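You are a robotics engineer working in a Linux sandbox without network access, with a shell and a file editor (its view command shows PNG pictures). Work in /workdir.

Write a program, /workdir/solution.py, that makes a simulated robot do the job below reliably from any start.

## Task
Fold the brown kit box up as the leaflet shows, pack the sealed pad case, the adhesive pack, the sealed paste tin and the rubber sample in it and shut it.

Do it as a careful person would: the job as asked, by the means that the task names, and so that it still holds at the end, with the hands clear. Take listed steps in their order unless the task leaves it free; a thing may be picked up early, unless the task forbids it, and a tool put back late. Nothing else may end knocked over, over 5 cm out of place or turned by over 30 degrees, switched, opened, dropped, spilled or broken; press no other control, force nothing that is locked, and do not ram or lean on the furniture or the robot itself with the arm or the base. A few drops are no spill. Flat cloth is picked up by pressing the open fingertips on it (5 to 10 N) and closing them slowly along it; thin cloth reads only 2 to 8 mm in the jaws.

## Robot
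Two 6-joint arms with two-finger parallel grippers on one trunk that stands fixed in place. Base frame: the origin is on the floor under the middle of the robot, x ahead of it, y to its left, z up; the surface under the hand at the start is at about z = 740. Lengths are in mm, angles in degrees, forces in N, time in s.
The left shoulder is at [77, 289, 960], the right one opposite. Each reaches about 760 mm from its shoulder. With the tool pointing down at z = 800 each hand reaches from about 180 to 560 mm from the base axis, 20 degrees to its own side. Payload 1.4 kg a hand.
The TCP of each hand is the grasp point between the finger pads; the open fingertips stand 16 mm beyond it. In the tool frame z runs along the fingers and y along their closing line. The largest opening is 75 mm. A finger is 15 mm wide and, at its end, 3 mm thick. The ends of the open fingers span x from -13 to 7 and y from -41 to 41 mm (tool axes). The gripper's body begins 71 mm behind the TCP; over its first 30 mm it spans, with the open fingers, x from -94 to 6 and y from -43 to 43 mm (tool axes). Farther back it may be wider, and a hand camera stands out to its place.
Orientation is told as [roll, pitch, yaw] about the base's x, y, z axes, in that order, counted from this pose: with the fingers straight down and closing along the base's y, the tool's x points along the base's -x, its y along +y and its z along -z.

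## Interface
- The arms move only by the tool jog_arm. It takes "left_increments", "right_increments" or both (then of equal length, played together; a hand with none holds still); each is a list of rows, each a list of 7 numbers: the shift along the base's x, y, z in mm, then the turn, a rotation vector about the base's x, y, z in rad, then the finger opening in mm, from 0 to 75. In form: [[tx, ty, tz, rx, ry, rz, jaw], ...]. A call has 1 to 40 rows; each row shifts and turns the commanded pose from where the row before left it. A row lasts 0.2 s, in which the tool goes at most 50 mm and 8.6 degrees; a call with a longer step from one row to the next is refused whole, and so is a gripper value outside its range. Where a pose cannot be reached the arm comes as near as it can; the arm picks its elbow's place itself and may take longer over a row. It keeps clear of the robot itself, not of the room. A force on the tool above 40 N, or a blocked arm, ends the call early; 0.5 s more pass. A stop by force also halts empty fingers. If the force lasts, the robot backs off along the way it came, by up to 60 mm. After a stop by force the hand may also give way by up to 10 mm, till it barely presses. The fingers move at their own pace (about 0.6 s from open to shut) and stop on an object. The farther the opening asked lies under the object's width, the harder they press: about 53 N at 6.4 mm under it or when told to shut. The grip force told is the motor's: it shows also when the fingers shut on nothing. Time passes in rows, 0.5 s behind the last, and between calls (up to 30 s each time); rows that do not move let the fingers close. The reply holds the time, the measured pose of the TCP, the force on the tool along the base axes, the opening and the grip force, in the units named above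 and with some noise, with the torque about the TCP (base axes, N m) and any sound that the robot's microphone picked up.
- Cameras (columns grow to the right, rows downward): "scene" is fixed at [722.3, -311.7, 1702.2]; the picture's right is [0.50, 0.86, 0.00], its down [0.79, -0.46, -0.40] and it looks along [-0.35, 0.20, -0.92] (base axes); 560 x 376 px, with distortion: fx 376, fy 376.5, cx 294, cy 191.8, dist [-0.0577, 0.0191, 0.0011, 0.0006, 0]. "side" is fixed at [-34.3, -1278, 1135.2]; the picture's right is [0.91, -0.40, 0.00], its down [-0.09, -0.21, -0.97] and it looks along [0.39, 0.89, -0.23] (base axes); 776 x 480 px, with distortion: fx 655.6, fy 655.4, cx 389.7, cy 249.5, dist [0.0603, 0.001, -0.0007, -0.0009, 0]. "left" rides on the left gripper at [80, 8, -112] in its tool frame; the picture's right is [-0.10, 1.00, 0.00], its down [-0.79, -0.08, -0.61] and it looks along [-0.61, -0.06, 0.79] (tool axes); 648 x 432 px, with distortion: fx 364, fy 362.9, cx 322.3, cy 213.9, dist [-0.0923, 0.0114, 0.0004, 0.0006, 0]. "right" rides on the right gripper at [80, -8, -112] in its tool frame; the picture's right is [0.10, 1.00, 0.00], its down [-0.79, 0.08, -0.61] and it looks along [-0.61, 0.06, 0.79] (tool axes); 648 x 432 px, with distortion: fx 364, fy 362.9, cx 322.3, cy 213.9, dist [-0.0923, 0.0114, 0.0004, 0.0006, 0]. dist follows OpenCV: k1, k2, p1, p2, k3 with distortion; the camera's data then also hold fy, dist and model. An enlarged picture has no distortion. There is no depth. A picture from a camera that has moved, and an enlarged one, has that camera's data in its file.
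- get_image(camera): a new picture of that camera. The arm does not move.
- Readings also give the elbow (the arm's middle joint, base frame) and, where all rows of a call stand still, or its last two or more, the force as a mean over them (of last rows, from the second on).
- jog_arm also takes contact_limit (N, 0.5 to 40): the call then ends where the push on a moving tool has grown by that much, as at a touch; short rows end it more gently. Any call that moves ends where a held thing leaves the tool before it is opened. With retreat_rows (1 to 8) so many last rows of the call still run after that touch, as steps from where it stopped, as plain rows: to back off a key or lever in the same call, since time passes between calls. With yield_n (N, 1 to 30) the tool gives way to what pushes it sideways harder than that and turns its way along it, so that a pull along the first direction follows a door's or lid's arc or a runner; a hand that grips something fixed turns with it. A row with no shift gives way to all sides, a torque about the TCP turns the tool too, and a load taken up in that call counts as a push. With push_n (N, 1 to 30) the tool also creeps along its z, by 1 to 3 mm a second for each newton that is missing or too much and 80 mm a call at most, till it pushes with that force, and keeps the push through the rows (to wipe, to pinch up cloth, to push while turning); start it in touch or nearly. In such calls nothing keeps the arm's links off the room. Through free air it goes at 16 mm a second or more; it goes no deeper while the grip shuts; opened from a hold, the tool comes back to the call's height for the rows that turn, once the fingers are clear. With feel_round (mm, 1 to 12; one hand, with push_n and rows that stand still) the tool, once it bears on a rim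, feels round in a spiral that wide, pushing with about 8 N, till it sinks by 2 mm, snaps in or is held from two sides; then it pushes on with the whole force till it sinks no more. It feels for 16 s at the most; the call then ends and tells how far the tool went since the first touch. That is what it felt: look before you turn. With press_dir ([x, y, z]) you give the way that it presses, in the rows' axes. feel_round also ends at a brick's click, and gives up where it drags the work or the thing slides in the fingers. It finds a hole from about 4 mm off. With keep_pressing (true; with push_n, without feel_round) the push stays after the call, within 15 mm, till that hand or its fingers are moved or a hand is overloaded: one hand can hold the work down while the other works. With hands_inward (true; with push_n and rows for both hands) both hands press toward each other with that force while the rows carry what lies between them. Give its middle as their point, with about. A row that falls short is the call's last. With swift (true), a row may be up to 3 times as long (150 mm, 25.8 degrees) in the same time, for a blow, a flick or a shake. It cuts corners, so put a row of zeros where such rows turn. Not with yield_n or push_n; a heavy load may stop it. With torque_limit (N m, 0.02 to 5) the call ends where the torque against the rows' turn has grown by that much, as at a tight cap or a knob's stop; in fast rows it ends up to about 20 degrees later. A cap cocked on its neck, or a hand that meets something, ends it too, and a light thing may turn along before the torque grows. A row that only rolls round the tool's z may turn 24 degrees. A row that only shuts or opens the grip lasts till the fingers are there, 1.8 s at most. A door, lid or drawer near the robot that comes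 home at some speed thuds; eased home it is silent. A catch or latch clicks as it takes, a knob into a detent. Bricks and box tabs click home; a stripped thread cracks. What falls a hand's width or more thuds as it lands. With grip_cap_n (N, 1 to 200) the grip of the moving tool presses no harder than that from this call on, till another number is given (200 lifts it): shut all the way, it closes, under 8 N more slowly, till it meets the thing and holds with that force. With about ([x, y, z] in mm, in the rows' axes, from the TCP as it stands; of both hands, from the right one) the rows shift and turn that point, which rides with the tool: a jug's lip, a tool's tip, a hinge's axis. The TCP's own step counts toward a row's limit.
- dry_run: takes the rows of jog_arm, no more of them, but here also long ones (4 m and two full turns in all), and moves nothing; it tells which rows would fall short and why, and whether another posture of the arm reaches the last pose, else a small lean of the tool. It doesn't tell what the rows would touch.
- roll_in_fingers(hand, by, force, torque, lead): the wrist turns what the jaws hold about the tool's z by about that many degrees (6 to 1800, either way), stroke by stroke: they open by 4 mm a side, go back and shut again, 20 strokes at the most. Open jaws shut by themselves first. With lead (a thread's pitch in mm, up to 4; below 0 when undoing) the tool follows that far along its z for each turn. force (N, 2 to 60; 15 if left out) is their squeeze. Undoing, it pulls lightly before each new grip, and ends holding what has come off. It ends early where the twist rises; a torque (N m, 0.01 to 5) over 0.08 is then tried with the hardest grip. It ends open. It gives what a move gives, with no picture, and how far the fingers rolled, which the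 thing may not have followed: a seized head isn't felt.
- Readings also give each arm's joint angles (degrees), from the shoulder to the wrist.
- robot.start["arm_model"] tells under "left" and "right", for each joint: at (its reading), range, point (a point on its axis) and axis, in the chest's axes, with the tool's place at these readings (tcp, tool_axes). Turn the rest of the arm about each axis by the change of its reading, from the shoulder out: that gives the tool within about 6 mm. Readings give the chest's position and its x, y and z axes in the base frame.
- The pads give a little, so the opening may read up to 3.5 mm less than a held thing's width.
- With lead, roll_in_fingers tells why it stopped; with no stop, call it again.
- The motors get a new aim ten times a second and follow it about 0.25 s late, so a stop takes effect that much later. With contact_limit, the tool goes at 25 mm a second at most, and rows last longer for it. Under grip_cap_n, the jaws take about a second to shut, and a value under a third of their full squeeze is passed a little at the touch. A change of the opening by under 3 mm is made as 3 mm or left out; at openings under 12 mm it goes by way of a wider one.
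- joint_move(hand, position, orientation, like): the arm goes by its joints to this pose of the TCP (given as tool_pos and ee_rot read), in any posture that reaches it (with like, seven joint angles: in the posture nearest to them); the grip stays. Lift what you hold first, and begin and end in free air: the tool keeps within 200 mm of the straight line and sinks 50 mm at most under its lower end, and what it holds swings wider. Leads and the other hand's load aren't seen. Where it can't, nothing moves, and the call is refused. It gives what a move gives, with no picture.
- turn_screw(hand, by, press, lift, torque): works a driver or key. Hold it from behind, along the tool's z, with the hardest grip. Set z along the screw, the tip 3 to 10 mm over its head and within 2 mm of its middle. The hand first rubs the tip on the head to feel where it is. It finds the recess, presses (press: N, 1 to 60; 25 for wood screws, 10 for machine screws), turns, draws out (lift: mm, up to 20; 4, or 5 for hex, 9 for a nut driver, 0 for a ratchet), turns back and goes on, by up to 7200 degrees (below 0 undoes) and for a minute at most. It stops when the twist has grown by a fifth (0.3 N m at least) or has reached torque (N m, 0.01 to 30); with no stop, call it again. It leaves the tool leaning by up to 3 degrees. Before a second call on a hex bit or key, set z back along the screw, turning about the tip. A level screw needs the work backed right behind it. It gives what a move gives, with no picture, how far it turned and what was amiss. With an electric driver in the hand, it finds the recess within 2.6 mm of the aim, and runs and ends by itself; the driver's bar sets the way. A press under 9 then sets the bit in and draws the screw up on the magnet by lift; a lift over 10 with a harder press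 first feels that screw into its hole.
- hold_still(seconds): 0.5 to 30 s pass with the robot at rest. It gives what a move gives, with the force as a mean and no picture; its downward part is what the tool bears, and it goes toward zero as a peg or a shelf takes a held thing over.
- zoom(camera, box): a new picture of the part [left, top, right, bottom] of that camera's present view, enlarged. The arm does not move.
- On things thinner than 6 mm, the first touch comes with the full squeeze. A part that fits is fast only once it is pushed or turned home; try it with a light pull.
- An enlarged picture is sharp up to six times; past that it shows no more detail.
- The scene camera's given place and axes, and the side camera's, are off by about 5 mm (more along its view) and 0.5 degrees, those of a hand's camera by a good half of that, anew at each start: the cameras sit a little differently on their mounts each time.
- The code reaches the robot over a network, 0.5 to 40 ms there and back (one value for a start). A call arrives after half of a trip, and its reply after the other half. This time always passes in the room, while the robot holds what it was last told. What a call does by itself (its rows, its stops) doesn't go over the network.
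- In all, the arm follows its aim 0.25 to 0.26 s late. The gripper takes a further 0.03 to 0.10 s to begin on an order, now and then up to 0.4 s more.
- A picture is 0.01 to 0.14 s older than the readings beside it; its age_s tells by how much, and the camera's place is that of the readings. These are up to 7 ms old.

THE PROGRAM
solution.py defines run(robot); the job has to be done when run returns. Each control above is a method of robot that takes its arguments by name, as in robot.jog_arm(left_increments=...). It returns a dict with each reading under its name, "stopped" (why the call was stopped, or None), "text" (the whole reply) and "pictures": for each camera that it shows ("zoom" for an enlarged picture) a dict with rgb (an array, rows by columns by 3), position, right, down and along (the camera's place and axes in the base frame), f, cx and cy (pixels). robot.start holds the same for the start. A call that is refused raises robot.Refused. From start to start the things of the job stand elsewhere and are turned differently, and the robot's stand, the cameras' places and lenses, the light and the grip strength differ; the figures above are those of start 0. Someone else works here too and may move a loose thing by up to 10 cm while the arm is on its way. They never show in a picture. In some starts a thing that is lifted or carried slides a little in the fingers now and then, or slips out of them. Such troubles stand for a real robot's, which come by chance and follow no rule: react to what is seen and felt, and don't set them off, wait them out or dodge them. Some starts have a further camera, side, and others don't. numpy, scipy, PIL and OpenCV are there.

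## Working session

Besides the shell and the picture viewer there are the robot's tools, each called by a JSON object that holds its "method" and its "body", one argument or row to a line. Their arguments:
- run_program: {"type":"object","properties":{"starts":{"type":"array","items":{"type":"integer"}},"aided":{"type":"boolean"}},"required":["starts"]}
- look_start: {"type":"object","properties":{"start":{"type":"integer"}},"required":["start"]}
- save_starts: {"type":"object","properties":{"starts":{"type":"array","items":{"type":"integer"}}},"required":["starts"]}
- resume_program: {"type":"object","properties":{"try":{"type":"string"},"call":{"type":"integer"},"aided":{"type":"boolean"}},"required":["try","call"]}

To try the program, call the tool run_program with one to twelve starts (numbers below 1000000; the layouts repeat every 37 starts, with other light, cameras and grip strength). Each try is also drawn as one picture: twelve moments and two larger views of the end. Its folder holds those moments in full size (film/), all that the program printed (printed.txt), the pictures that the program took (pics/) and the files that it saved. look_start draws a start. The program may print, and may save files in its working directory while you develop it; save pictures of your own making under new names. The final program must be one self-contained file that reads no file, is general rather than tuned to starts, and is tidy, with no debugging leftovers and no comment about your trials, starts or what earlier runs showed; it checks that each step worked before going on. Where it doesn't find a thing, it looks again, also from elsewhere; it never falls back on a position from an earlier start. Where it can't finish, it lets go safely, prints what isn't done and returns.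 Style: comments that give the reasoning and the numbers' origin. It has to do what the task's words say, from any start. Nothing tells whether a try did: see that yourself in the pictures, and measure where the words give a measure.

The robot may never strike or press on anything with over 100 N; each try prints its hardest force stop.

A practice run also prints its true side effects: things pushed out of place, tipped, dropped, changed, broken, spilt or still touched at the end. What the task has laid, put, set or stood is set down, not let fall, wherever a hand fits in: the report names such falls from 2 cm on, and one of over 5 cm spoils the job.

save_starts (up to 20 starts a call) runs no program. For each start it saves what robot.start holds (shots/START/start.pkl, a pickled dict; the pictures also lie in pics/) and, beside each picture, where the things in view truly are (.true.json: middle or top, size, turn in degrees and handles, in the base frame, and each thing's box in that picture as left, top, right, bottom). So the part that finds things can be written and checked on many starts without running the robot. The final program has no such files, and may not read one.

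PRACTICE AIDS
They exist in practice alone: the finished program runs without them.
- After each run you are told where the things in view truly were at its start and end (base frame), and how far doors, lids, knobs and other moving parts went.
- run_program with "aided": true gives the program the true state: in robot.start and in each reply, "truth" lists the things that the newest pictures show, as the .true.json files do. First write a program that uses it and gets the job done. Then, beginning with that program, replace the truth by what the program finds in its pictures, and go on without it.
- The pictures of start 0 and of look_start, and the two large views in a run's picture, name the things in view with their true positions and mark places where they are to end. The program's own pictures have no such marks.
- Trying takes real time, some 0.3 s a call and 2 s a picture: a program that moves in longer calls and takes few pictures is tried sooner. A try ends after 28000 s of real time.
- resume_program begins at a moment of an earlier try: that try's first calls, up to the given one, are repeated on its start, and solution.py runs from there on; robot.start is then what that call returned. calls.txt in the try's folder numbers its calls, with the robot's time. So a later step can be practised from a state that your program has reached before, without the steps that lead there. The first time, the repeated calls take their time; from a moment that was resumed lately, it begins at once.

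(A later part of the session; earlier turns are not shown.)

```bash
cd /workdir; cat src/9_front.py src/9b_lid.py
```

```text
# ---------------------------------------------------------------- the front wall, with two hands

# The near wall leans out, which lifts its ear above the front wall. There the ear would jam under the inner
# wall by friction, so the right hand keeps the near wall upright while the left one works.

FRONT_PARTS = 'front', 'top', 'inner', 'near front ear', 'far front ear'


def hold_keys(box, *grip):
    """Shut on the near wall, keeping it upright and pressing it on the bench."""
    keys = wall_keys(box, 'near', *grip)
    origin, axis = box.crease('near')
    keys[-1] = keys[-1]._replace(R=turn(axis) @ keys[-1].R)
    return keys + [keys[-1]._replace(wrench=wrench_at(-12 * UP, origin - keys[-1].p), folds={'near': 90})]


def plan_hold(room, box, work):
    """The best way for the right hand to hold the box while the left one goes through `work`."""
    def margin_of(grip, need):
        return min(box.crease('near')[0][0] - room.bench.edge - 6, room.margin('right', hold_keys(box, *grip), ['near'], need, swept, box))

    swept = room.arms['left'].shape(*work)
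    return best([(abs(along) / 25 + abs(lean) / 10, (along, flip, lean))
                 for along, flip, lean in product((0, -25, -50), (1, -1), (0, -15, -30))], margin_of)


class Roll:
    """The left hand's inner fingertip on the inner wall, `radius` from its crease. It pushes with `force`
    and pulls `outward` along the card. Where no gap is given, the outer finger is on the front wall, and
    pushes that `inward`. The tip's corner and the arm's bending put the touch 3 mm ahead of the tip."""

    def __init__(self, box, along, lean):
        self.box, self.along, self.lean = box, along, lean
        self.start = [box.angles[name] for name in FRONT_PARTS[:3]]

    def key(self, front, top, inner, radius, roll, gap, force, outward=0., inward=0., off=3.):
        u, v = self.box.axes[:, 0], self.box.axes[:, 1]
        folds = {'front': front, 'top': top, 'inner': inner}
        R, t = self.box.folded(folds).frames()['inner']
        tip = t + R @ [self.along, PANELS['inner'].pivot[1] + radius, -off * min(1, (270 - front - top - inner) / 60)]
        turned = turn(-roll * u) @ turn(self.lean * v)
        y, z = turned @ v, -turned @ UP
        gap = (88 - self.box.local(tip)[1]) / cos(roll) if gap is None else gap
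        return Key(tip + gap / 2 * y, np.stack([cross(y, z), y, z], 1), gap,
                   wrench_at(R @ [0, outward, force], -gap / 2 * y) + wrench_at(-inward * v, gap / 2 * y), folds)

    def lag(self, arm, key):
        """How far the inner fingertip is short of its place at this key, across the card."""
        p, R = arm.pose()
        return (key.p - key.jaw / 2 * key.R[:, 1] - p + arm.gap / 2 * R[:, 1]) @ self.box.folded(key.folds).frames()['inner'][0][:, 2]

    def behind(self, front, off, force):
        """The hand wide open, with its outer fingertip on the front wall."""
        folds = dict(zip(FRONT_PARTS, (front, *self.start[1:])))
        R, t = self.box.folded(folds).frames()['front']
        axes = self.key(*self.start, 0, 42, 0, 0).R
        lever = 37.5 * axes[:, 1]
        return Key(t + R @ [self.along, PANELS['front'].pivot[1] + 38, -off] - lever, axes, 75, wrench_at(force * R[:, 2], lever), folds)

    def raising(self):
        """The shut fingers go under the lifted edge and carry it round; the front wall has the longer lever and
        rises first. Once the inner wall overhangs, after a try that failed, the outer finger does that."""
        def level(out, height, push=0.):
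            return self.key(*self.start, 0, 42, 0, 0)._replace(p=self.box.point(self.along, out, height), wrench=wrench_at(push * (UP - v)))

        v, (front, top, inner) = self.box.axes[:, 1], self.start
        if top + inner > 65:
            near = self.behind(front, 8, 0)
            return ([near._replace(p=near.p - 75 * near.R[:, 2]), near] + [self.behind(angle, 1, 4) for angle in ((front + 88) / 2, 88)]
                    + [self.key(89, top, inner, 40 if top + inner > 84 else 22, 25, None, 1, 0, 4)])
        (_, foot, under), (_, edge, high) = (self.box.local(self.key(*self.start, radius, 42, 0, 0, off=0).p) for radius in (7, 50))
        edge, under = max(edge, foot + 10), max(under, 9)
        low = np.clip(high - 9, 4, under)
        bent = max(top + inner - 2, 28)
        rows = [(12, bent + 2, 4, 10, 42, 0, 3.2, .5, .5, 2), (30, bent, 2, 10, 42, 0, 4.5, .5, 0, 2),
                (55, bent, 2, 10, 42, 0, 4, .3, 0, 2), (85, bent, 2, 10, 42, 15, 3.5, 0, 0, 1)]
        return ([level(edge + 45, 65), level(edge + 14, low + 2), level(edge - 4, low), level(foot + 2, under, 2)]
                + [self.key(*row) for row in rows if row[0] > front + 5])

    def rolling(self):
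        """Of two creases in a row, the one that gives first takes all the bend. The top one has to, so the
        fingertip stays close to it until it is square. It then goes out, for the lever that the tabs need
        to scrape over the floor."""
        #       front top inner radius roll gap force outward inward
        rows = [(89, 40, 5, 18, 38, 36, 5, .5), (89, 60, 7, 20, 32, 38, 7.5), (89, 85, 9, 22, 24, None, 8, 0, 2),
                (89, 85, 10, 40, 20, None, 3, 2, 4), (89, 92, 25, 40, 10, None, 6, 1, 3), (89, 90, 50, 40, 0, None, 5.5, 2.5, 4),
                (89, 88, 72, 41, 0, None, 5, 3, 6)]
        return [row for row in rows if row[1] + row[2] > sum(self.start[1:]) + 10]

    def closing(self):
        keys = [self.key(89, 78, 100, 42, 0, None, 6, 3, 7)]
        shut = keys[0]._replace(jaw=4, wrench=wrench_at(-self.box.axes[:, 1] - 6 * UP))
        free = Key(shut.p, shut.R, 35, folds=shut.folds)
        return keys + [shut, free, free._replace(p=free.p + 70 * UP)]

    def keys(self):
        return self.raising() + [self.key(*row) for row in self.rolling()] + self.closing()

    def work(self, rig):
        """Where the card does not give, the push grows by 2 N at a time."""
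        arm = rig.arms['left']
        for key in self.raising()[1:]:
            rig.insist('left', key, 6, rest=2)
        for row in self.rolling():
            for extra in range(0, 9, 2):
                key = self.key(*row[:6], row[6] + extra, *row[7:])
                rig.insist('left', key, 6, rest=2)
                if self.lag(arm, key) < 3 + row[3] / 15:
                    break
            else:
                raise Stopped('the inner wall does not give')
        for key in self.closing()[:2]:
            rig.insist('left', key, 6, rest=3)
        if not 6 < arm.gap < 11:
            raise Stopped('the inner wall did not go down')


def strip_keys(box, along, lean, roll, spin, force):
    """The flat of the shut fingertips on the strip between the two creases. The tabs stand in their slots'
    mouths; they click home at about 12 N, and 26 N levels the strip."""
    R, p = box.axes @ turn(roll * EX) @ turn(lean * EY) @ tool(spin), box.point(along, 79.5, 57.5)
    return [Key(p - 40 * R[:, 2], R, 0), Key(p + 6 * UP, R, 0)] + [Key(p, R, 0, wrench_at(-push * UP)) for push in (3, force)]


def plan_press(room, box, places, force, other):
    def margin_of(press, need):
        return min(box.point(press[0], 83, 0)[0] - room.bench.edge - 10,
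                   room.margin('right', strip_keys(box, *press), FRONT_PARTS + SIDES, need, other, box))

    return best([(abs(lean) / 10 + abs(roll - 5) / 10, (along, lean, roll, spin, force))
                 for along, lean, roll, spin in product(places, (0, 10, 20, -10, -20), (0, 10, 20), (-90, 90))], margin_of)


def plan_front(room, box, floor, name):
    def left_margin(grip, need):
        work = Roll(box, *grip).keys()
        margin = min(box.point(grip[0], 83, 0)[0] - room.bench.edge - 6, room.margin('left', work, FRONT_PARTS, need, room.parked('right'), box))
        if margin < need:
            return margin
        places = [u for u in (60, 74, -60, -74) if abs(u - grip[0]) > 70]
        press, first = plan_press(room, box.folded(work[-3].folds), places, 18, room.arms['left'].shape(work[-3]))
        pin, second = plan_hold(room, box, work) if press else (None, -np.inf)
        others[grip] = pin, press
        return min(margin, 3 + min(first, second) / 2)

    others = {}
    grip, score = best([(abs(along + 20) / 25 + abs(lean + 12) / 8, (along, lean))
                        for along, lean in product((-15, -35, -55, 10, 35), (-5, -15, -28))], left_margin, floor)
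    return grip and (grip, *others[grip]), score


def press_strip(rig, press):
    """Returns the way back."""
    rig.travel('right', strip_keys(rig.room.box, *press)[0], 1)
    rig.look('right')
    keys = strip_keys(rig.room.box, *press)
    rig.move('right', keys[1:2], 6, rest=1)
    rig.settle('right')
    rig.move('right', keys[2:], 4, rest=3)
    return keys[2::-1]


def check_front(rig, clicked):
    """Without a click the wall may well have sprung open again, about half way."""
    if not clicked:
        for name, angle in zip(FRONT_PARTS[:3], (65, 55, 75)):
            rig.belief.folded(name, angle, 22)
        for name in SIDES + FRONT_PARTS[3:]:
            rig.belief.folded(name, 82, 9)
    rig.belief.moved(8)
    rig.believe()
    rig.park('right')
    inspect(rig, 'left', *FRONT_PARTS[:3], sure=5)


def roll_front(rig, grip, pin, press):
    """The right hand holds a side wall upright, as a stop for the front wall, while the left one rolls the
    inner wall over. Then the left one keeps it there while the right one presses the tabs home."""
    room, left, clicks = rig.room, rig.arms['left'], rig.clicks
    if arrive(rig, 'right', hold_keys(room.box, *pin)[0]):
        hold = hold_keys(room.box, *pin)
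        try:
            rig.move('right', hold[1:2])
            rig.move('right', hold[2:4], 4, rest=3)
            if not 1 < rig.arms['right'].gap < 5:
                raise Stopped('the side wall was not caught')
            rig.move('right', hold[4:])
            rig.belief.folded('near', 89, 2)
            rig.belief.moved(3)
            rig.believe()
            rig.travel('left', Roll(room.box, *grip).raising()[0], 1)
            rig.look('left')
            roll = Roll(room.box, *grip)
            for name, angle in zip(FRONT_PARTS, (45, 45, 45, 88, 88)):
                rig.belief.folded(name, angle, 3 if 'ear' in name else 20)
            roll.work(rig)
            rig.move('right', hold[3:4])
            rig.move('right', hold[1:2], 6, rest=1)
            rig.move('right', hold[:1])
            for name, angle in zip(FRONT_PARTS + ('near', 'far'), (90, 72, 108, 89, 89, 88.5, 88.5)):
                rig.belief.folded(name, angle, 1.5)
            rig.belief.moved(6)
            rig.believe()
            back = press_strip(rig, press)
            for jaw in (9.5, 13, 35):
                rig.insist('left', Key(*left.key()[:2], jaw), rest=3)
            rig.move('right', back, 8)
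            rig.move('left', roll.closing()[-1:])
        except Stopped as stop:
            print(stop)
            rig.escape('left')
            rig.escape('right')
        check_front(rig, rig.clicks > clicks)


def level_strip(rig):
    rig.park('left')
    press = plan_press(rig.room, rig.room.box, (0, -35, -65), 27, rig.room.parked('left'))[0]
    if press:
        with suppress(Stopped):
            rig.move('right', press_strip(rig, press), 8)
        rig.escape('right')


def fold_front(rig):
    """The tabs click home. A wall that stands without that may only be jammed, and has to bear two presses."""
    room, clicks, presses = rig.room, rig.clicks, 0
    for _ in range(10):
        if room.box.angles['front'] < 84 or room.box.angles['top'] + room.box.angles['inner'] < 160:
            clicks, presses = rig.clicks, 0
            roll_front(rig, *make_room(rig, plan_front, 'front wall'))
        elif presses == 2 or presses and rig.clicks > clicks:
            rig.belief.locked(*FRONT_PARTS, *SIDES)
            rig.believe()
            return
        else:
            level_strip(rig)
            presses += 1
            check_front(rig, rig.clicks > clicks)
    raise Trouble('the tabs do not catch in their slots')


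# ---------------------------------------------------------------- the lid, with two hands

LID = 163.    # from its crease to the flap's
LID_PARTS = 'back', 'lid', 'flap', 'near wing', 'far wing'
TILT = 28.    # lifts the lid's end above the rack


def across(box, roll, lean):
    """Tool axes with the fingers closing along v. A roll tips the hand toward the lid, a lean away from the robot."""
    return box.axes @ turn(roll * EX) @ turn(lean * EY) @ DOWN


def lid_key(box, lean, back, lid, radius, roll, force, off=0.):
    """The shut fingers push on the lid's outside. While they are steeper than the lid, its end rests on them."""
    folds = {'back': back, 'lid': lid}
    R, t = box.folded(folds).frames()['lid']
    steeper = max(100 - roll - back - lid, 0)
    off += (LID - radius) * sin(steeper) / cos(steeper) + 2.5 * abs(cos(roll + back + lid - 90))
    return Key(t + R @ [0, PANELS['lid'].pivot[1] - radius, -off], across(box, roll, lean), 0, wrench_at(force * R[:, 2]), folds)


def tilt_keys(box, lean):
    """Over the front wall, astride it, shut on it, and tipped about its foot."""
    R, p, tipped = across(box, 0, lean), box.point(0, 83.2, 24), Box(box.pose, box.angles, TILT)
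    return [Key(p + 60 * UP, R, 50), Key(p, R, 50), Key(p, R, 5, wrench_at(-4 * UP)),
            Key(tipped.point(0, 83.2, 24), across(tipped, 0, lean), 5, wrench_at(-4 * UP))]


def raise_keys(box, lean, flat):
    """Under the lifted end of the lid with the hand rolled `flat`, round till the back wall meets the ears,
    and gently back. The lid's own crease gives some 10 degrees on the way."""
    box = Box(box.pose, box.angles, TILT)
    under = lid_key(box, lean, -4, 0, 145, flat, 0, 8)
    keys = [under._replace(p=under.p - 60 * box.axes[:, 1]), under]
    keys += [lid_key(box, lean, back, 8, 145, np.interp(back, [10, 45], [flat, 58]), 1.6) for back in np.linspace(0, 88, 7)]
    return keys + [lid_key(box, lean, back, lid, 140, 58, force, off) for back, lid, force, off in
                   ((90, 15, 2.2, 0), (85, 12, 1, 0), (60, 10, .5, 0), (40, 6, 0, 0), (40, 6, 0, 25))]


def plan_raise(room, box, floor, name):
    def left_margin(lean, need):
        return room.margin('left', tilt_keys(box, lean), FRONT_PARTS, need, room.parked('right'), box)

    def right_margin(grip, need):
        return room.margin('right', raise_keys(box, *grip), LID_PARTS, need, room.arms['left'].shape(tilt_keys(box, left)[-1]),
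                           Box(box.pose, box.angles, TILT))

    left, score = best([(abs(lean + 10) / 10, lean) for lean in (0, -15, -30)], left_margin, floor)
    if left is None:
        return None, floor
    right, other = best([(abs(grip[0] + 30) / 10, grip) for grip in product((-22, -30, -38), (84, 76))], right_margin, floor)
    return right and (left, right), min(score, other)


def lift_lid(rig, left, right):
    """The left hand holds the box tipped up by its front wall while the right one raises back wall and lid."""
    room = rig.room
    if arrive(rig, 'left', tilt_keys(room.box, left)[0]):
        box = room.box
        hold, push = tilt_keys(box, left), raise_keys(box, *right)
        try:
            rig.move('left', hold[1:2])
            rig.move('left', hold[2:3], 4, rest=3)
            if not 6 < rig.arms['left'].gap < 12:
                raise Stopped('the front wall was not caught')
            rig.move('left', hold[3:], 8, rest=2)
            room.box = Box(box.pose, box.angles, TILT)
            rig.travel('right', push[0], 1)
            rig.belief.folded('back', 40, 10)
            rig.belief.folded('lid', 8, 8)
            rig.move('right', push[1:10], 10)
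            rig.wait(6)
            rig.move('right', push[10:], 14)
            room.box = room.box.folded({'back': 40, 'lid': 6})
            rig.park('right')
            rig.move('left', hold[2:3], 8)
            rig.move('left', hold[1:2], rest=2)
            rig.move('left', hold[:1])
        except Stopped as stop:
            print(stop)
            rig.escape('left')
            rig.escape('right')
        rig.belief.moved(12)
    inspect(rig, 'left', 'back', 'lid', sure=3)


def raise_lid(rig):
    for _ in range(3):
        if rig.room.box.angles['back'] > 30:
            return
        lift_lid(rig, *make_room(rig, plan_raise, 'lid'))
    raise Trouble('the lid does not stay up')


def stop_keys(box, lean):
    """The shut fingers stand against the front wall, high up, so that the box can neither slide nor tip."""
    R, p = across(box, -42, lean), box.point(0, 90, 38)
    return [Key(p - 50 * R[:, 2], R, 0), Key(p, R, 0)]


def shut_keys(box, lean):
    """The front fingertip stands the lid up, slides down it, and carries it over until the wings are in.
    The other one then comes down on the back wall, and the two hold the corner between them."""
    def key(back, lid, radius, force, gap=0., off=0.):
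        one = lid_key(box, lean, back, lid, radius, 40, force, off)
        gap = (box.local(one.p)[1] + 88) / cos(40) if gap is None else gap
        return one._replace(p=one.p - gap / 2 * one.R[:, 1], jaw=gap, wrench=wrench_at(one.wrench[:3], gap / 2 * one.R[:, 1]))

    back, lid = box.angles['back'], box.angles['lid']
    if back + lid < 100:
        keys = [key(back, lid, 135, 0, off=30), key(back, lid, 135, 0), key(max(80, back), lid + 8, 135, 1), key(88, lid + 10, 55, 1.5)]
    else:
        keys = [key(back, lid, 55, 0, off=30), key(back, lid, 55, 0)]
    return keys + [key(90, max(42, lid), 50, 2, 20), key(90, max(42, lid), 50, 2, 75), key(90, 62, 50, 1.8, 75), key(90, 62, 50, 1.8, None)]


def tuck_keys(box, lean, slip=0.):
    """One fingertip folds the flap past square while the other one brings the lid down, until the flap's edge
    is behind the front wall. The hand then rolls the first one out, and presses the lid home with the second.
    `slip` shifts all that toward the front wall."""
    gap, radius, start = 58, 32, box.angles['flap']

    def key(lid, flap, off=0., roll=None, press=1.):
        folds = {'back': 90, 'lid': lid, 'flap': flap}
        frames = box.folded(folds).frames()
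        (R, t), (top, corner) = frames['flap'], frames['lid']
        if roll is None:
            tip = t + R @ [0, PANELS['flap'].pivot[1] - radius, 0]
            axes = across(box, 90 - lid - np.degrees(np.arcsin((tip - corner) @ top[:, 2] / gap)), lean)
            push = min(3.5 * max(flap - start, 0), crease_moment(flap)) / radius * .85
        else:
            axes, push = across(box, roll, lean), 0
            tip = corner + top @ [0, PANELS['lid'].pivot[1] - 108, 0] + gap * axes[:, 1]
        lever = gap / 2 * axes[:, 1]
        return Key(tip - lever + off * UP + slip * box.axes[:, 1], axes, gap,
                   wrench_at(push * R[:, 2], lever) + wrench_at(press * top[:, 2], -lever), folds)

    return ([key(62, start, 40, press=0), key(62, start, 5, press=0), key(63, 70, press=0), key(65, 85, press=0), key(68, 106)]
            + [key(72, 110), key(78, 108), key(80, 98, roll=-8, press=2), key(84, 94, roll=2, press=3)]
            + [key(90, 90, off, 7, press) for off, press in ((2, 4), (5, 0), (40, 0))])


def plan_shut(room, box, floor, name):
    def left_margin(lean, need):
        return min(room.margin('left', keys(box, lean), FRONT_PARTS + LID_PARTS, need, room.parked('right'), box)
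                   for keys in (tuck_keys, stop_keys))

    def right_margin(lean, need):
        keys = shut_keys(box, lean)
        return min(room.margin('right', keys, LID_PARTS, need, room.arms['left'].shape(stop_keys(box, left)[-1]), box) + 4,
                   room.margin('right', keys[-1:], LID_PARTS, need, room.arms['left'].shape(tuck_keys(box, left)[5]), box))

    leans = [(abs(lean + 10) / 10, lean) for lean in (0, -15, -28)]
    left, score = best(leans, left_margin, floor)
    if left is None:
        return None, floor
    right, other = best(leans, right_margin, floor)
    return (None if right is None else (left, right)), min(score, other)


def tuck_lid(rig, left, right):
    """The box weighs next to nothing, so each hand in turn takes up the other one's push."""
    room = rig.room
    if arrive(rig, 'left', stop_keys(room.box, left)[0]):
        stop, push = stop_keys(room.box, left), shut_keys(room.box, right)
        try:
            rig.move('left', stop[1:], 6, rest=1)
            rig.travel('right', push[0], 1)
            rig.belief.folded('back', 89, 2)
            rig.belief.folded('lid', 60, 10)
            rig.belief.moved(4)
            rig.move('right', push[1:], 8, rest=2, brace=.8)
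            rig.move('left', stop[:1])
            rig.believe()
            rig.travel('left', tuck_keys(room.box, left)[0], 1)
            rig.look('left')
            if room.box.angles['lid'] < 50:
                raise Stopped('the wings catch on the side walls')
            box = room.box
            tuck = tuck_keys(box, left)
            rig.move('left', tuck[1:2], rest=1)
            rig.move('left', tuck[2:5], 6, rest=2, brace=.6)
            rig.belief.folded('flap', 106, 8)
            rig.belief.folded('lid', 68, 3)
            rig.belief.moved(3)
            rig.look('left')
            slip = np.clip(room.box.angles['flap'] - 104, -16, 16) * .4    # a degree is 0.56 mm at the fingertip
            tuck = tuck_keys(box, left, slip)
            rig.move('left', tuck[5:10], 6, rest=5, brace=.6)
            rig.move('left', tuck[10:])
            rig.move('right', [Key(push[-1].p - 70 * push[-1].R[:, 2], push[-1].R, push[-1].jaw)])
        except Stopped as trouble:
            print(trouble)
            rig.escape('left')
            rig.escape('right')
        for name, angle, spread in (('back', 87, 4), ('lid', 88, 14), ('flap', 75, 20)):
            rig.belief.folded(name, angle, spread)
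        rig.belief.moved(10)
        rig.believe()
    rig.park('left')
    inspect(rig, 'right', 'back', 'lid')


def shut_lid(rig):
    """With its flap anywhere but inside, the lid springs up by 15 degrees or more."""
    for _ in range(5):
        tuck_lid(rig, *make_room(rig, plan_shut, 'lid'))
        if rig.room.box.angles['back'] > 82 and rig.room.box.angles['back'] + rig.room.box.angles['lid'] > 174:
            return
    raise Trouble('the lid does not stay shut')
```

```bash
cd /workdir; cat src/9c_pack.py src/9z_run.py src/4b_things.py
```

```text
# ---------------------------------------------------------------- packing

FLOOR = TABLE + CARD
# Wings, flap and back ears come down along the walls; this much of the floor (least and most u, v) stays free.
FREE = np.array([[-84, -81], [84, 72]])
CELLS = (40, -40), (-40, -40), (40, 29), (-40, 29)    # the hardest to reach first
SQUEEZE = 10.    # holds many times a thing's weight, and spares a light carton
CARRY = 72.    # clears the walls, which are 56 mm high
TILTS = 15, 25, 5, 35, -10, 42, -22, 48


def room_inside(box, thing):
    rim = box.local(thing.rim())[:, :2]
    return min((rim - FREE[0]).min(), (FREE[1] - rim).min())


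def azimuth_of(hand, point):
    return atan(*(point - shoulder(hand))[1::-1])


def round_thing(thing, azimuth, tilt, jaw, up=0.):
    """The fingertips low on either side of a thing. The hand tilts only about the fingers' closing line."""
    R = tool(azimuth, tilt, azimuth)
    height = thing.middle[2] - thing.size[2] / 2 + 4 + 6 * abs(sin(tilt)) + up
    return Key((thing.middle + 5 * R[:, 2]) * [1, 1, 0] + height * UP, R, jaw)


def pick_keys(thing, azimuth, tilt, width):
    wide = min(75, width + 26)
    over = round_thing(thing, azimuth, tilt, 75, 20)
    return [over._replace(p=over.p - 60 * over.R[:, 2])] + [round_thing(thing, azimuth, tilt, jaw, up) for jaw, up in
                                                            ((wide, 26), (wide, 0), (width, 0), (width, CARRY))]


def put_keys(thing, azimuth, tilt, width):
    keys = [round_thing(thing, azimuth, tilt, jaw, up) for jaw, up in ((width, CARRY), (width, 10), (width, -1), (width + 10, 0), (width + 10, CARRY))]
    keys[2] = keys[2]._replace(wrench=wrench_at(-2 * UP))
    return keys


def ways_round(hand, thing):
    """(cost, azimuth of the hand, the thing's turn in it, its width between the fingers). The shutting
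    fingers turn a square thing that they meet a little askew."""
    ahead, (length, width, _) = azimuth_of(hand, thing.middle), thing.size
    if KINDS[thing.name].round:
        return [(abs(spin) / 45, ahead + spin, 0, width) for spin in (0, 30, -30, 60, -60, 90, -90, 110, -110)]
    ways = [(thing.pose[2] - twist + skew, twist, length if twist % 180 else width, skew)
            for twist in (0, 90, 180, 270) for skew in (0, 12, -12, 24, -24)]
    return [(abs(wrap(azimuth - ahead)) / 45 + abs(skew) / 4 + 2 * (across > 50), azimuth, twist, across) for azimuth, twist, across, skew in ways
            if abs(wrap(azimuth - ahead)) < 115 and across + abs(skew) / 3 < 65]


def plan_put(room, box, hand, name, tilt, twist, width, spots):
    """The best of these (cost, x, y, height) for setting a thing down, as (thing there, azimuth)."""
    def margin_of(put, need):
        thing = put[0]
        margin = min([other.distance(thing.rim()).min() - 3 for other in room.things.values()] + [np.inf])
        if thing.middle[2] - thing.size[2] / 2 > TABLE + 1:
            margin = min(margin, room_inside(box, thing) - 3)
        return margin if margin < need else min(margin, room.margin(hand, put_keys(*put, tilt, width), (), need, room.parked(OTHER[hand]), box))

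    options = []
    for cost, *place, foot in spots:
        ahead = azimuth_of(hand, np.array([*place, foot]))
        for azimuth in box.pose[2] + np.arange(0, 360, 22.5):
            spin = abs(wrap(azimuth - ahead))
            if spin < (115 if foot > TABLE else 25):
                options.append((cost + spin / 60, (Thing(name, [*place, azimuth + twist], foot), azimuth)))
    return best(options, margin_of)


def free_cells(room, box):
    cells = [box.point(*cell, CARD) for cell in CELLS]
    return [(2 * i, *cell) for i, cell in enumerate(cells) if all(norm((thing.middle - cell)[:2]) > 38 for thing in room.things.values())]


def free_spots(room, box):
    """Places on the bench, near the left arm and clear of everything, at which to take a thing anew."""
    spots = [np.array([x, y, TABLE]) for x in np.arange(room.bench.edge + 50, room.bench.back - 50, 40) for y in box.pose[1] + np.arange(170, 500, 40)]
    return [(abs(norm((spot - shoulder('left'))[:2]) - 440) / 30, *spot) for spot in spots
            if all(thing.distance(spot) > 60 for thing in room.things.values())]


def plan_carry(room, thing, spots):
    """The best (hand, tilt, width, azimuth at the thing, thing at its goal, azimuth there)."""
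    def margin_of(way, need):
        hand, tilt, azimuth, twist, width = way
        pick = pick_keys(thing, azimuth, tilt, width)
        margin = room.margin(hand, pick, (), need, room.parked(OTHER[hand]))
        if margin < need:
            return margin
        if (hand, tilt, twist) not in puts:
            puts[hand, tilt, twist] = plan_put(room, room.box, hand, thing.name, tilt, twist, width, spots)
        put, score = puts[hand, tilt, twist]
        if put is None:
            return -np.inf
        return min(margin, 8 + score / 2 - 4, room.margin(hand, [pick[-1], put_keys(*put, tilt, width)[0]], (), need, room.parked(OTHER[hand])))

    puts = {}
    way = best([(cost + abs(tilt - 15) / 12 + 2 * (hand == 'right'), (hand, tilt, *grip))
                for hand in HANDS for tilt in TILTS for cost, *grip in ways_round(hand, thing)], margin_of)[0]
    if way is not None:
        hand, tilt, azimuth, twist, width = way
        return hand, tilt, width, azimuth, *puts[hand, tilt, twist][0]
    return None


def plan_cells(room, box, floor, name):
    """Whether the left hand gets at every free cell."""
    def score_of(cell):
        return max(plan_put(room, box, 'left', 'paste tin', tilt, 0, 46, [(0, *cell[1:])])[1] - abs(tilt - 15) / 12 for tilt in (15, 30))

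    score = 8.
    for cell in free_cells(room, box):
        score = min(score, score_of(cell))
        if score <= floor:
            return None, floor
    return True, score


def view_of(rig, thing):
    """A hand and a pose from which its camera sees the whole thing, over the walls if it is in the box."""
    room, box, views = rig.room, rig.room.box, []
    rim = np.r_[thing.rim(1), thing.rim(-.5)]
    for hand in HANDS:
        arm, (place, axes) = rig.arms[hand], MOUNT[hand]
        for dx, dy, z, spin, tilt, side in rig.belief.random.uniform([-200, -150, 70, -110, 0, 0], [100, 150, 240, 110, 40, 360], (700, 6)):
            p = thing.middle + [dx, dy, z]
            key = Key(p, tool(azimuth_of(hand, p) + spin, tilt, side), 75)
            eye = key.p + key.R @ place
            if in_sight((np.r_[rim, 1.6 * rim - .6 * thing.middle] - eye) @ key.R @ axes).all():
                at_brim = box.local(rim + (eye - rim) * ((TABLE + 56 - rim[:, 2:]) / (eye[2] - rim[:, 2:])))
                hidden = (np.abs(at_brim[:, :2] + [0, 3]) > [88, 80]).any(1).mean() * (room_inside(box, thing) > -30)
                q, slack = link_angles(hand, key.p, key.R, arm.cal)
                if slack > 15 and (q > Q_LOW + 8).all() and (q < Q_HIGH - 8).all():
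                    views.append((norm(eye - thing.middle) + 2000 * hidden + np.abs(q - arm.goal).max() + 60 * (hand == 'right'), hand, key))
    for _, hand, key in sorted(views, key=lambda view: view[0]):
        if room.margin(hand, [key], need=15, other=room.parked(OTHER[hand])) > 15:
            return hand, key
    return None, None


def locate(rig, name):
    """Looks where the thing should be, then with the scene camera, then all over the bench and the box."""
    def seen_from(hand, key):
        if key is None:
            return False
        rig.park(OTHER[hand])
        rig.travel(hand, key, 1)
        picture = rig.picture(hand)
        rig.glance(picture)
        return name in spot(rig, picture, [name])

    room = rig.room
    if name in room.things and seen_from(*view_of(rig, room.things[name])):
        return room.things[name]
    for hand in HANDS:
        rig.park(hand)
    rig.look('scene')
    if name in spot(rig, rig.picture('scene')):
        seen_from(*view_of(rig, room.things[name]))
        return room.things[name]
    places = [room.box.point(*cell, 0)[:2] for cell in CELLS]
    places += [(room.bench.edge + x, room.box.pose[1] + y) for y in (170, 320, 470) for x in (70, 220, 370)]
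    for place in places:
        if seen_from(*view_of(rig, Thing(name, [*place, 0]))):
            return room.things[name]
    raise Trouble(f'the {name} is not to be seen')


def carry(rig, thing, sure, hand, tilt, width, azimuth, goal, goal_azimuth):
    """Takes the thing and sets it down at its goal. Returns where it should be now. A wall may hide it from
    the hand that comes for it, which goes on only if it is `sure` of the place."""
    room, arm = rig.room, rig.arms[hand]

    def check():
        if abs(arm.gap + 1 - width) > 6:
            raise Stopped(f'the {thing.name} is not in the fingers')

    rig.park(OTHER[hand])
    room.things[thing.name] = thing
    rig.travel(hand, pick_keys(thing, azimuth, tilt, width)[0], 1)
    picture = rig.picture(hand)
    if not spot(rig, picture, [thing.name]) and not sure:
        return thing
    seen = room.things.pop(thing.name)
    twist = 0 if KINDS[thing.name].round else wrap(2 * (seen.pose[2] - thing.pose[2])) / 2
    if norm(seen.middle - thing.middle) > 15 or abs(twist) > 12:
        return seen
    pick, planned, there = pick_keys(seen, azimuth + twist, tilt, width), room.box, seen
    try:
        rig.move(hand, pick[1:2], 16, rest=1)
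        rig.move(hand, pick[2:3], 8, rest=1)
        rig.settle(hand)
        arm.jaw = 0
        rig.move(hand, [pick[3]._replace(jaw=0)], rest=6, grip_cap_n=SQUEEZE)
        check()
        rig.move(hand, [pick[4]._replace(jaw=0)])
        check()
        there = Thing(thing.name, (seen.pose + goal.pose) / 2)
        rig.move(hand, [put_keys(goal, goal_azimuth, tilt, width)[0]._replace(jaw=0)], 16, rest=1)
        check()
        rig.belief.moved(2)
        rig.glance(rig.picture(hand))
        there = goal
        if room_inside(planned, goal) > -30:
            there = Thing(thing.name, [*room.box.point(*planned.local(goal.middle))[:2], goal.pose[2]], FLOOR)
        put = put_keys(there, goal_azimuth, tilt, width)
        rig.move(hand, [put[1]._replace(jaw=0)], 8, rest=1)
        rig.settle(hand, 1.5)
        rig.move(hand, [put[2]._replace(jaw=0)], 3, rest=2)
        arm.jaw = put[3].jaw
        rig.move(hand, put[3:4], rest=3)
        rig.move(hand, put[4:], 10)
    except Stopped as stop:
        print(stop)
        set_down(rig, hand, width)
    return there


def set_down(rig, hand, width):
    """Lowers what the hand may still hold until it stands, and only then lets go."""
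    arm = rig.arms[hand]
    p, R = arm.key()[:2]
    if arm.jaw == 0 and arm.gap > 10:
        with suppress(Stopped):
            rig.move(hand, [Key(p * [1, 1, 0] + (TABLE + 8) * UP, R, 0)], 5, contact_limit=6)
    rig.escape(hand, min(75, width + 10))


def pack(rig):
    room = rig.room
    spot(rig, rig.picture('scene'), [name for name in KINDS if name not in room.things])
    make_room(rig, plan_cells, 'packing')
    for name in KINDS:
        before = np.zeros(3)
        for _ in range(8):
            thing = locate(rig, name)
            if room_inside(room.box, thing) > 0:
                break
            del room.things[name]
            plan = plan_carry(room, thing, free_cells(room, room.box)) or plan_carry(room, thing, free_spots(room, room.box))
            room.things[name] = carry(rig, thing, norm(thing.middle - before) < 8, *plan) if plan else thing
            if not plan:
                raise Trouble(f'the {name} is out of reach')
            before = thing.middle
        else:
            raise Trouble(f'the {name} does not get into the box')


# ---------------------------------------------------------------- the job

STEPS = (('find the blank', survey), ('raise the side walls', raise_sides), ('fold the ears in', fold_ears),
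         ('roll the front wall over', fold_front), ('fold the wings and the flap', fold_wings),
         ('raise the lid', raise_lid), ('pack the four things', pack), ('shut the lid', shut_lid))


def clear_hands(rig):
    for hand in HANDS:
        with suppress(Trouble, rig.robot.Refused):
            if rig.arms[hand].jaw < 75 or rig.arms[hand].wrench.any():
                rig.escape(hand)
    for hand in HANDS:
        with suppress(Trouble, rig.robot.Refused):
            rig.park(hand)


def attempt(rig, step):
    """Each step starts from what it sees, so one that went wrong can be begun again. Returns the last trouble."""
    for _ in range(3):
        try:
            return step(rig)
        except (Trouble, rig.robot.Refused) as error:
            print('trouble:', error)
            trouble = error
            clear_hands(rig)
            rig.belief.moved(10)
            rig.look('scene')
    return trouble


def run(robot):
    rig = Rig(robot)
    for i, (_, step) in enumerate(STEPS):
        trouble = attempt(rig, step)
        if trouble:
            print(f'Stopped: {trouble}. Not done:', ', '.join(name for name, _ in STEPS[i:]))
            return
    clear_hands(rig)
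    print('The box is folded, packed and shut.')


# ---------------------------------------------------------------- seeing the things and the bench

# Sizes as measured in pictures. A hue is the direction of (log R/G, log G/B) from the bench's grey,
# and `tint` about half its length; the card lies at 45 degrees, between the tin and the pack.
Kind = namedtuple('Kind', 'size round hue leeway tint')
KINDS = {'pad case': Kind((62, 46, 18), False, 223, 25, .13), 'adhesive pack': Kind((75, 32, 20), False, 82, 20, .3),
         'paste tin': Kind((46, 46, 19), True, 2, 20, .22), 'rubber sample': Kind((40, 40, 18), True, 145, 25, .19)}
COMPASS = np.stack([cos(np.arange(0, 360, 15)), sin(np.arange(0, 360, 15))], 1)


class Thing:
    def __init__(self, name, pose, foot=TABLE):
        self.name, self.pose, self.size = name, np.array(pose, float), np.array(KINDS[name].size, float)
        self.middle = np.array([*pose[:2], foot + self.size[2] / 2])
        self.axes = turn(pose[2] * UP)

    def rim(self, level=0.):
        """Points round its side: at the top for level 1, at the foot for -1."""
        rim = COMPASS if KINDS[self.name].round else COMPASS / np.abs(COMPASS).max(1, keepdims=True)
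        return self.middle + np.c_[rim, np.full(len(rim), level)] * self.size / 2 @ self.axes.T

    def distance(self, points):
        local = (points - self.middle) @ self.axes
        out = np.abs(local) - self.size / 2
        if KINDS[self.name].round:
            out = np.stack([norm(local[..., :2]) - self.size[0] / 2, out[..., 2]], -1)
        return norm(np.maximum(out, 0)) + np.minimum(out.max(-1), 0)


def patches(picture, name):
    """The outlines of the patches that have this thing's colour."""
    kind, colour = KINDS[name], -np.diff(picture.logs)
    grey = (norm(colour) < .15) & (picture.light > np.log(60)) & (picture.free > 0)
    colour = colour - (np.median(colour[grey], 0) if grey.any() else 0)
    like = (np.abs(wrap(atan(colour[..., 1], colour[..., 0]) - kind.hue)) < kind.leeway) & (norm(colour) > kind.tint)
    like = cv2.morphologyEx((like & (picture.free > 0)).astype(np.uint8), cv2.MORPH_CLOSE, np.ones((5, 5)))
    outlines = cv2.findContours(like, cv2.RETR_EXTERNAL, cv2.CHAIN_APPROX_SIMPLE)[0]
    return [outline[:, 0].astype(float) for outline in outlines if cv2.contourArea(outline) > 25]


def on_level(picture, pixel, eye, axes, z):
    ray = axes @ [*((pixel - picture.centre) / picture.f), 1]
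    return eye + ray * (z - eye[2]) / min(ray[2], -.05)


def find_thing(picture, eye, axes, name, foot=TABLE):
    """Fits the thing's shape to each patch by how far both reach in 24 directions. Other things of its
    colour, and the thing itself when it is partly hidden, don't fit."""
    best = 1, None
    for outline in patches(picture, name):
        reach = (outline @ COMPASS.T).max(0) + .5
        middle = on_level(picture, (outline.min(0) + outline.max(0)) / 2, eye, axes, foot + 10)
        pixel_mm = (middle - eye) @ axes[:, 2] / picture.f
        if not 30 < np.ptp(outline, axis=0).max() * pixel_mm < 120 or np.abs(middle[:2] - [430, 0]).max() > 480:
            continue

        def misses(pose):
            thing = Thing(name, pose, foot)
            seen = (np.r_[thing.rim(1), thing.rim(-1)] - eye) @ axes
            miss = ((picture.f * seen[:, :2] / seen[:, 2:] + picture.centre) @ COMPASS.T).max(0) - reach
            return miss - np.clip(miss.mean(), -1, 1)    # blur swells or shrinks a patch by a pixel

        for yaw in [0] if KINDS[name].round else [0, 45, 90, 135]:
            fit = least_squares(misses, [*middle[:2], yaw], diff_step=1e-4, max_nfev=15)
            miss = np.sqrt(np.mean(fit.fun ** 2)) / (.8 + 1 / pixel_mm)
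            if miss < best[0]:
                best = miss, Thing(name, fit.x, foot)
    return best[1]


def find_step(views, box, image, xs, ys):
    """The steps in `image` along lines across the bench, as the median over each line, where neither
    card nor arms cover it."""
    points = np.stack(np.broadcast_arrays(xs[:, None], ys, TABLE), -1)
    bare = np.min(list(box.distances(points).values()), 0) > 12
    steps = []
    for picture, eye, axes in views:
        before, behind = (picture.pixels(points + dx * EX, eye, axes) for dx in (-5, 5))
        seen = bare & (np.minimum(sample(picture.free, before), sample(picture.free, behind)) > .99)
        steps.append(np.where(seen, sample(image(picture), behind) - sample(image(picture), before), np.nan))
    steps = [line[~np.isnan(line)] for line in np.concatenate(steps, 1)]
    return np.array([np.median(line) if len(line) > 10 else 0. for line in steps])


def find_bench(views, box):
    """The bench's edge shows as a step in brightness, and the leaflet's foot, 347 mm behind it, as one
    in colour. Both run across in front of the robot."""
    x, y = box.pose[:2]
    xs = np.arange(x - 215, x - 90, 2)
    edge = np.abs(find_step(views, box, lambda picture: picture.light, xs, np.arange(y - 330, y + 300, 6)))
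    foot = find_step(views, box, lambda picture: picture.tan, xs + 347, np.arange(y - 130, y + 130, 4))
    edge = xs[(np.sqrt(edge) + 2 * np.sqrt(foot.clip(0))).argmax()]
    return Bench(edge, edge + 347, y - 350)
```

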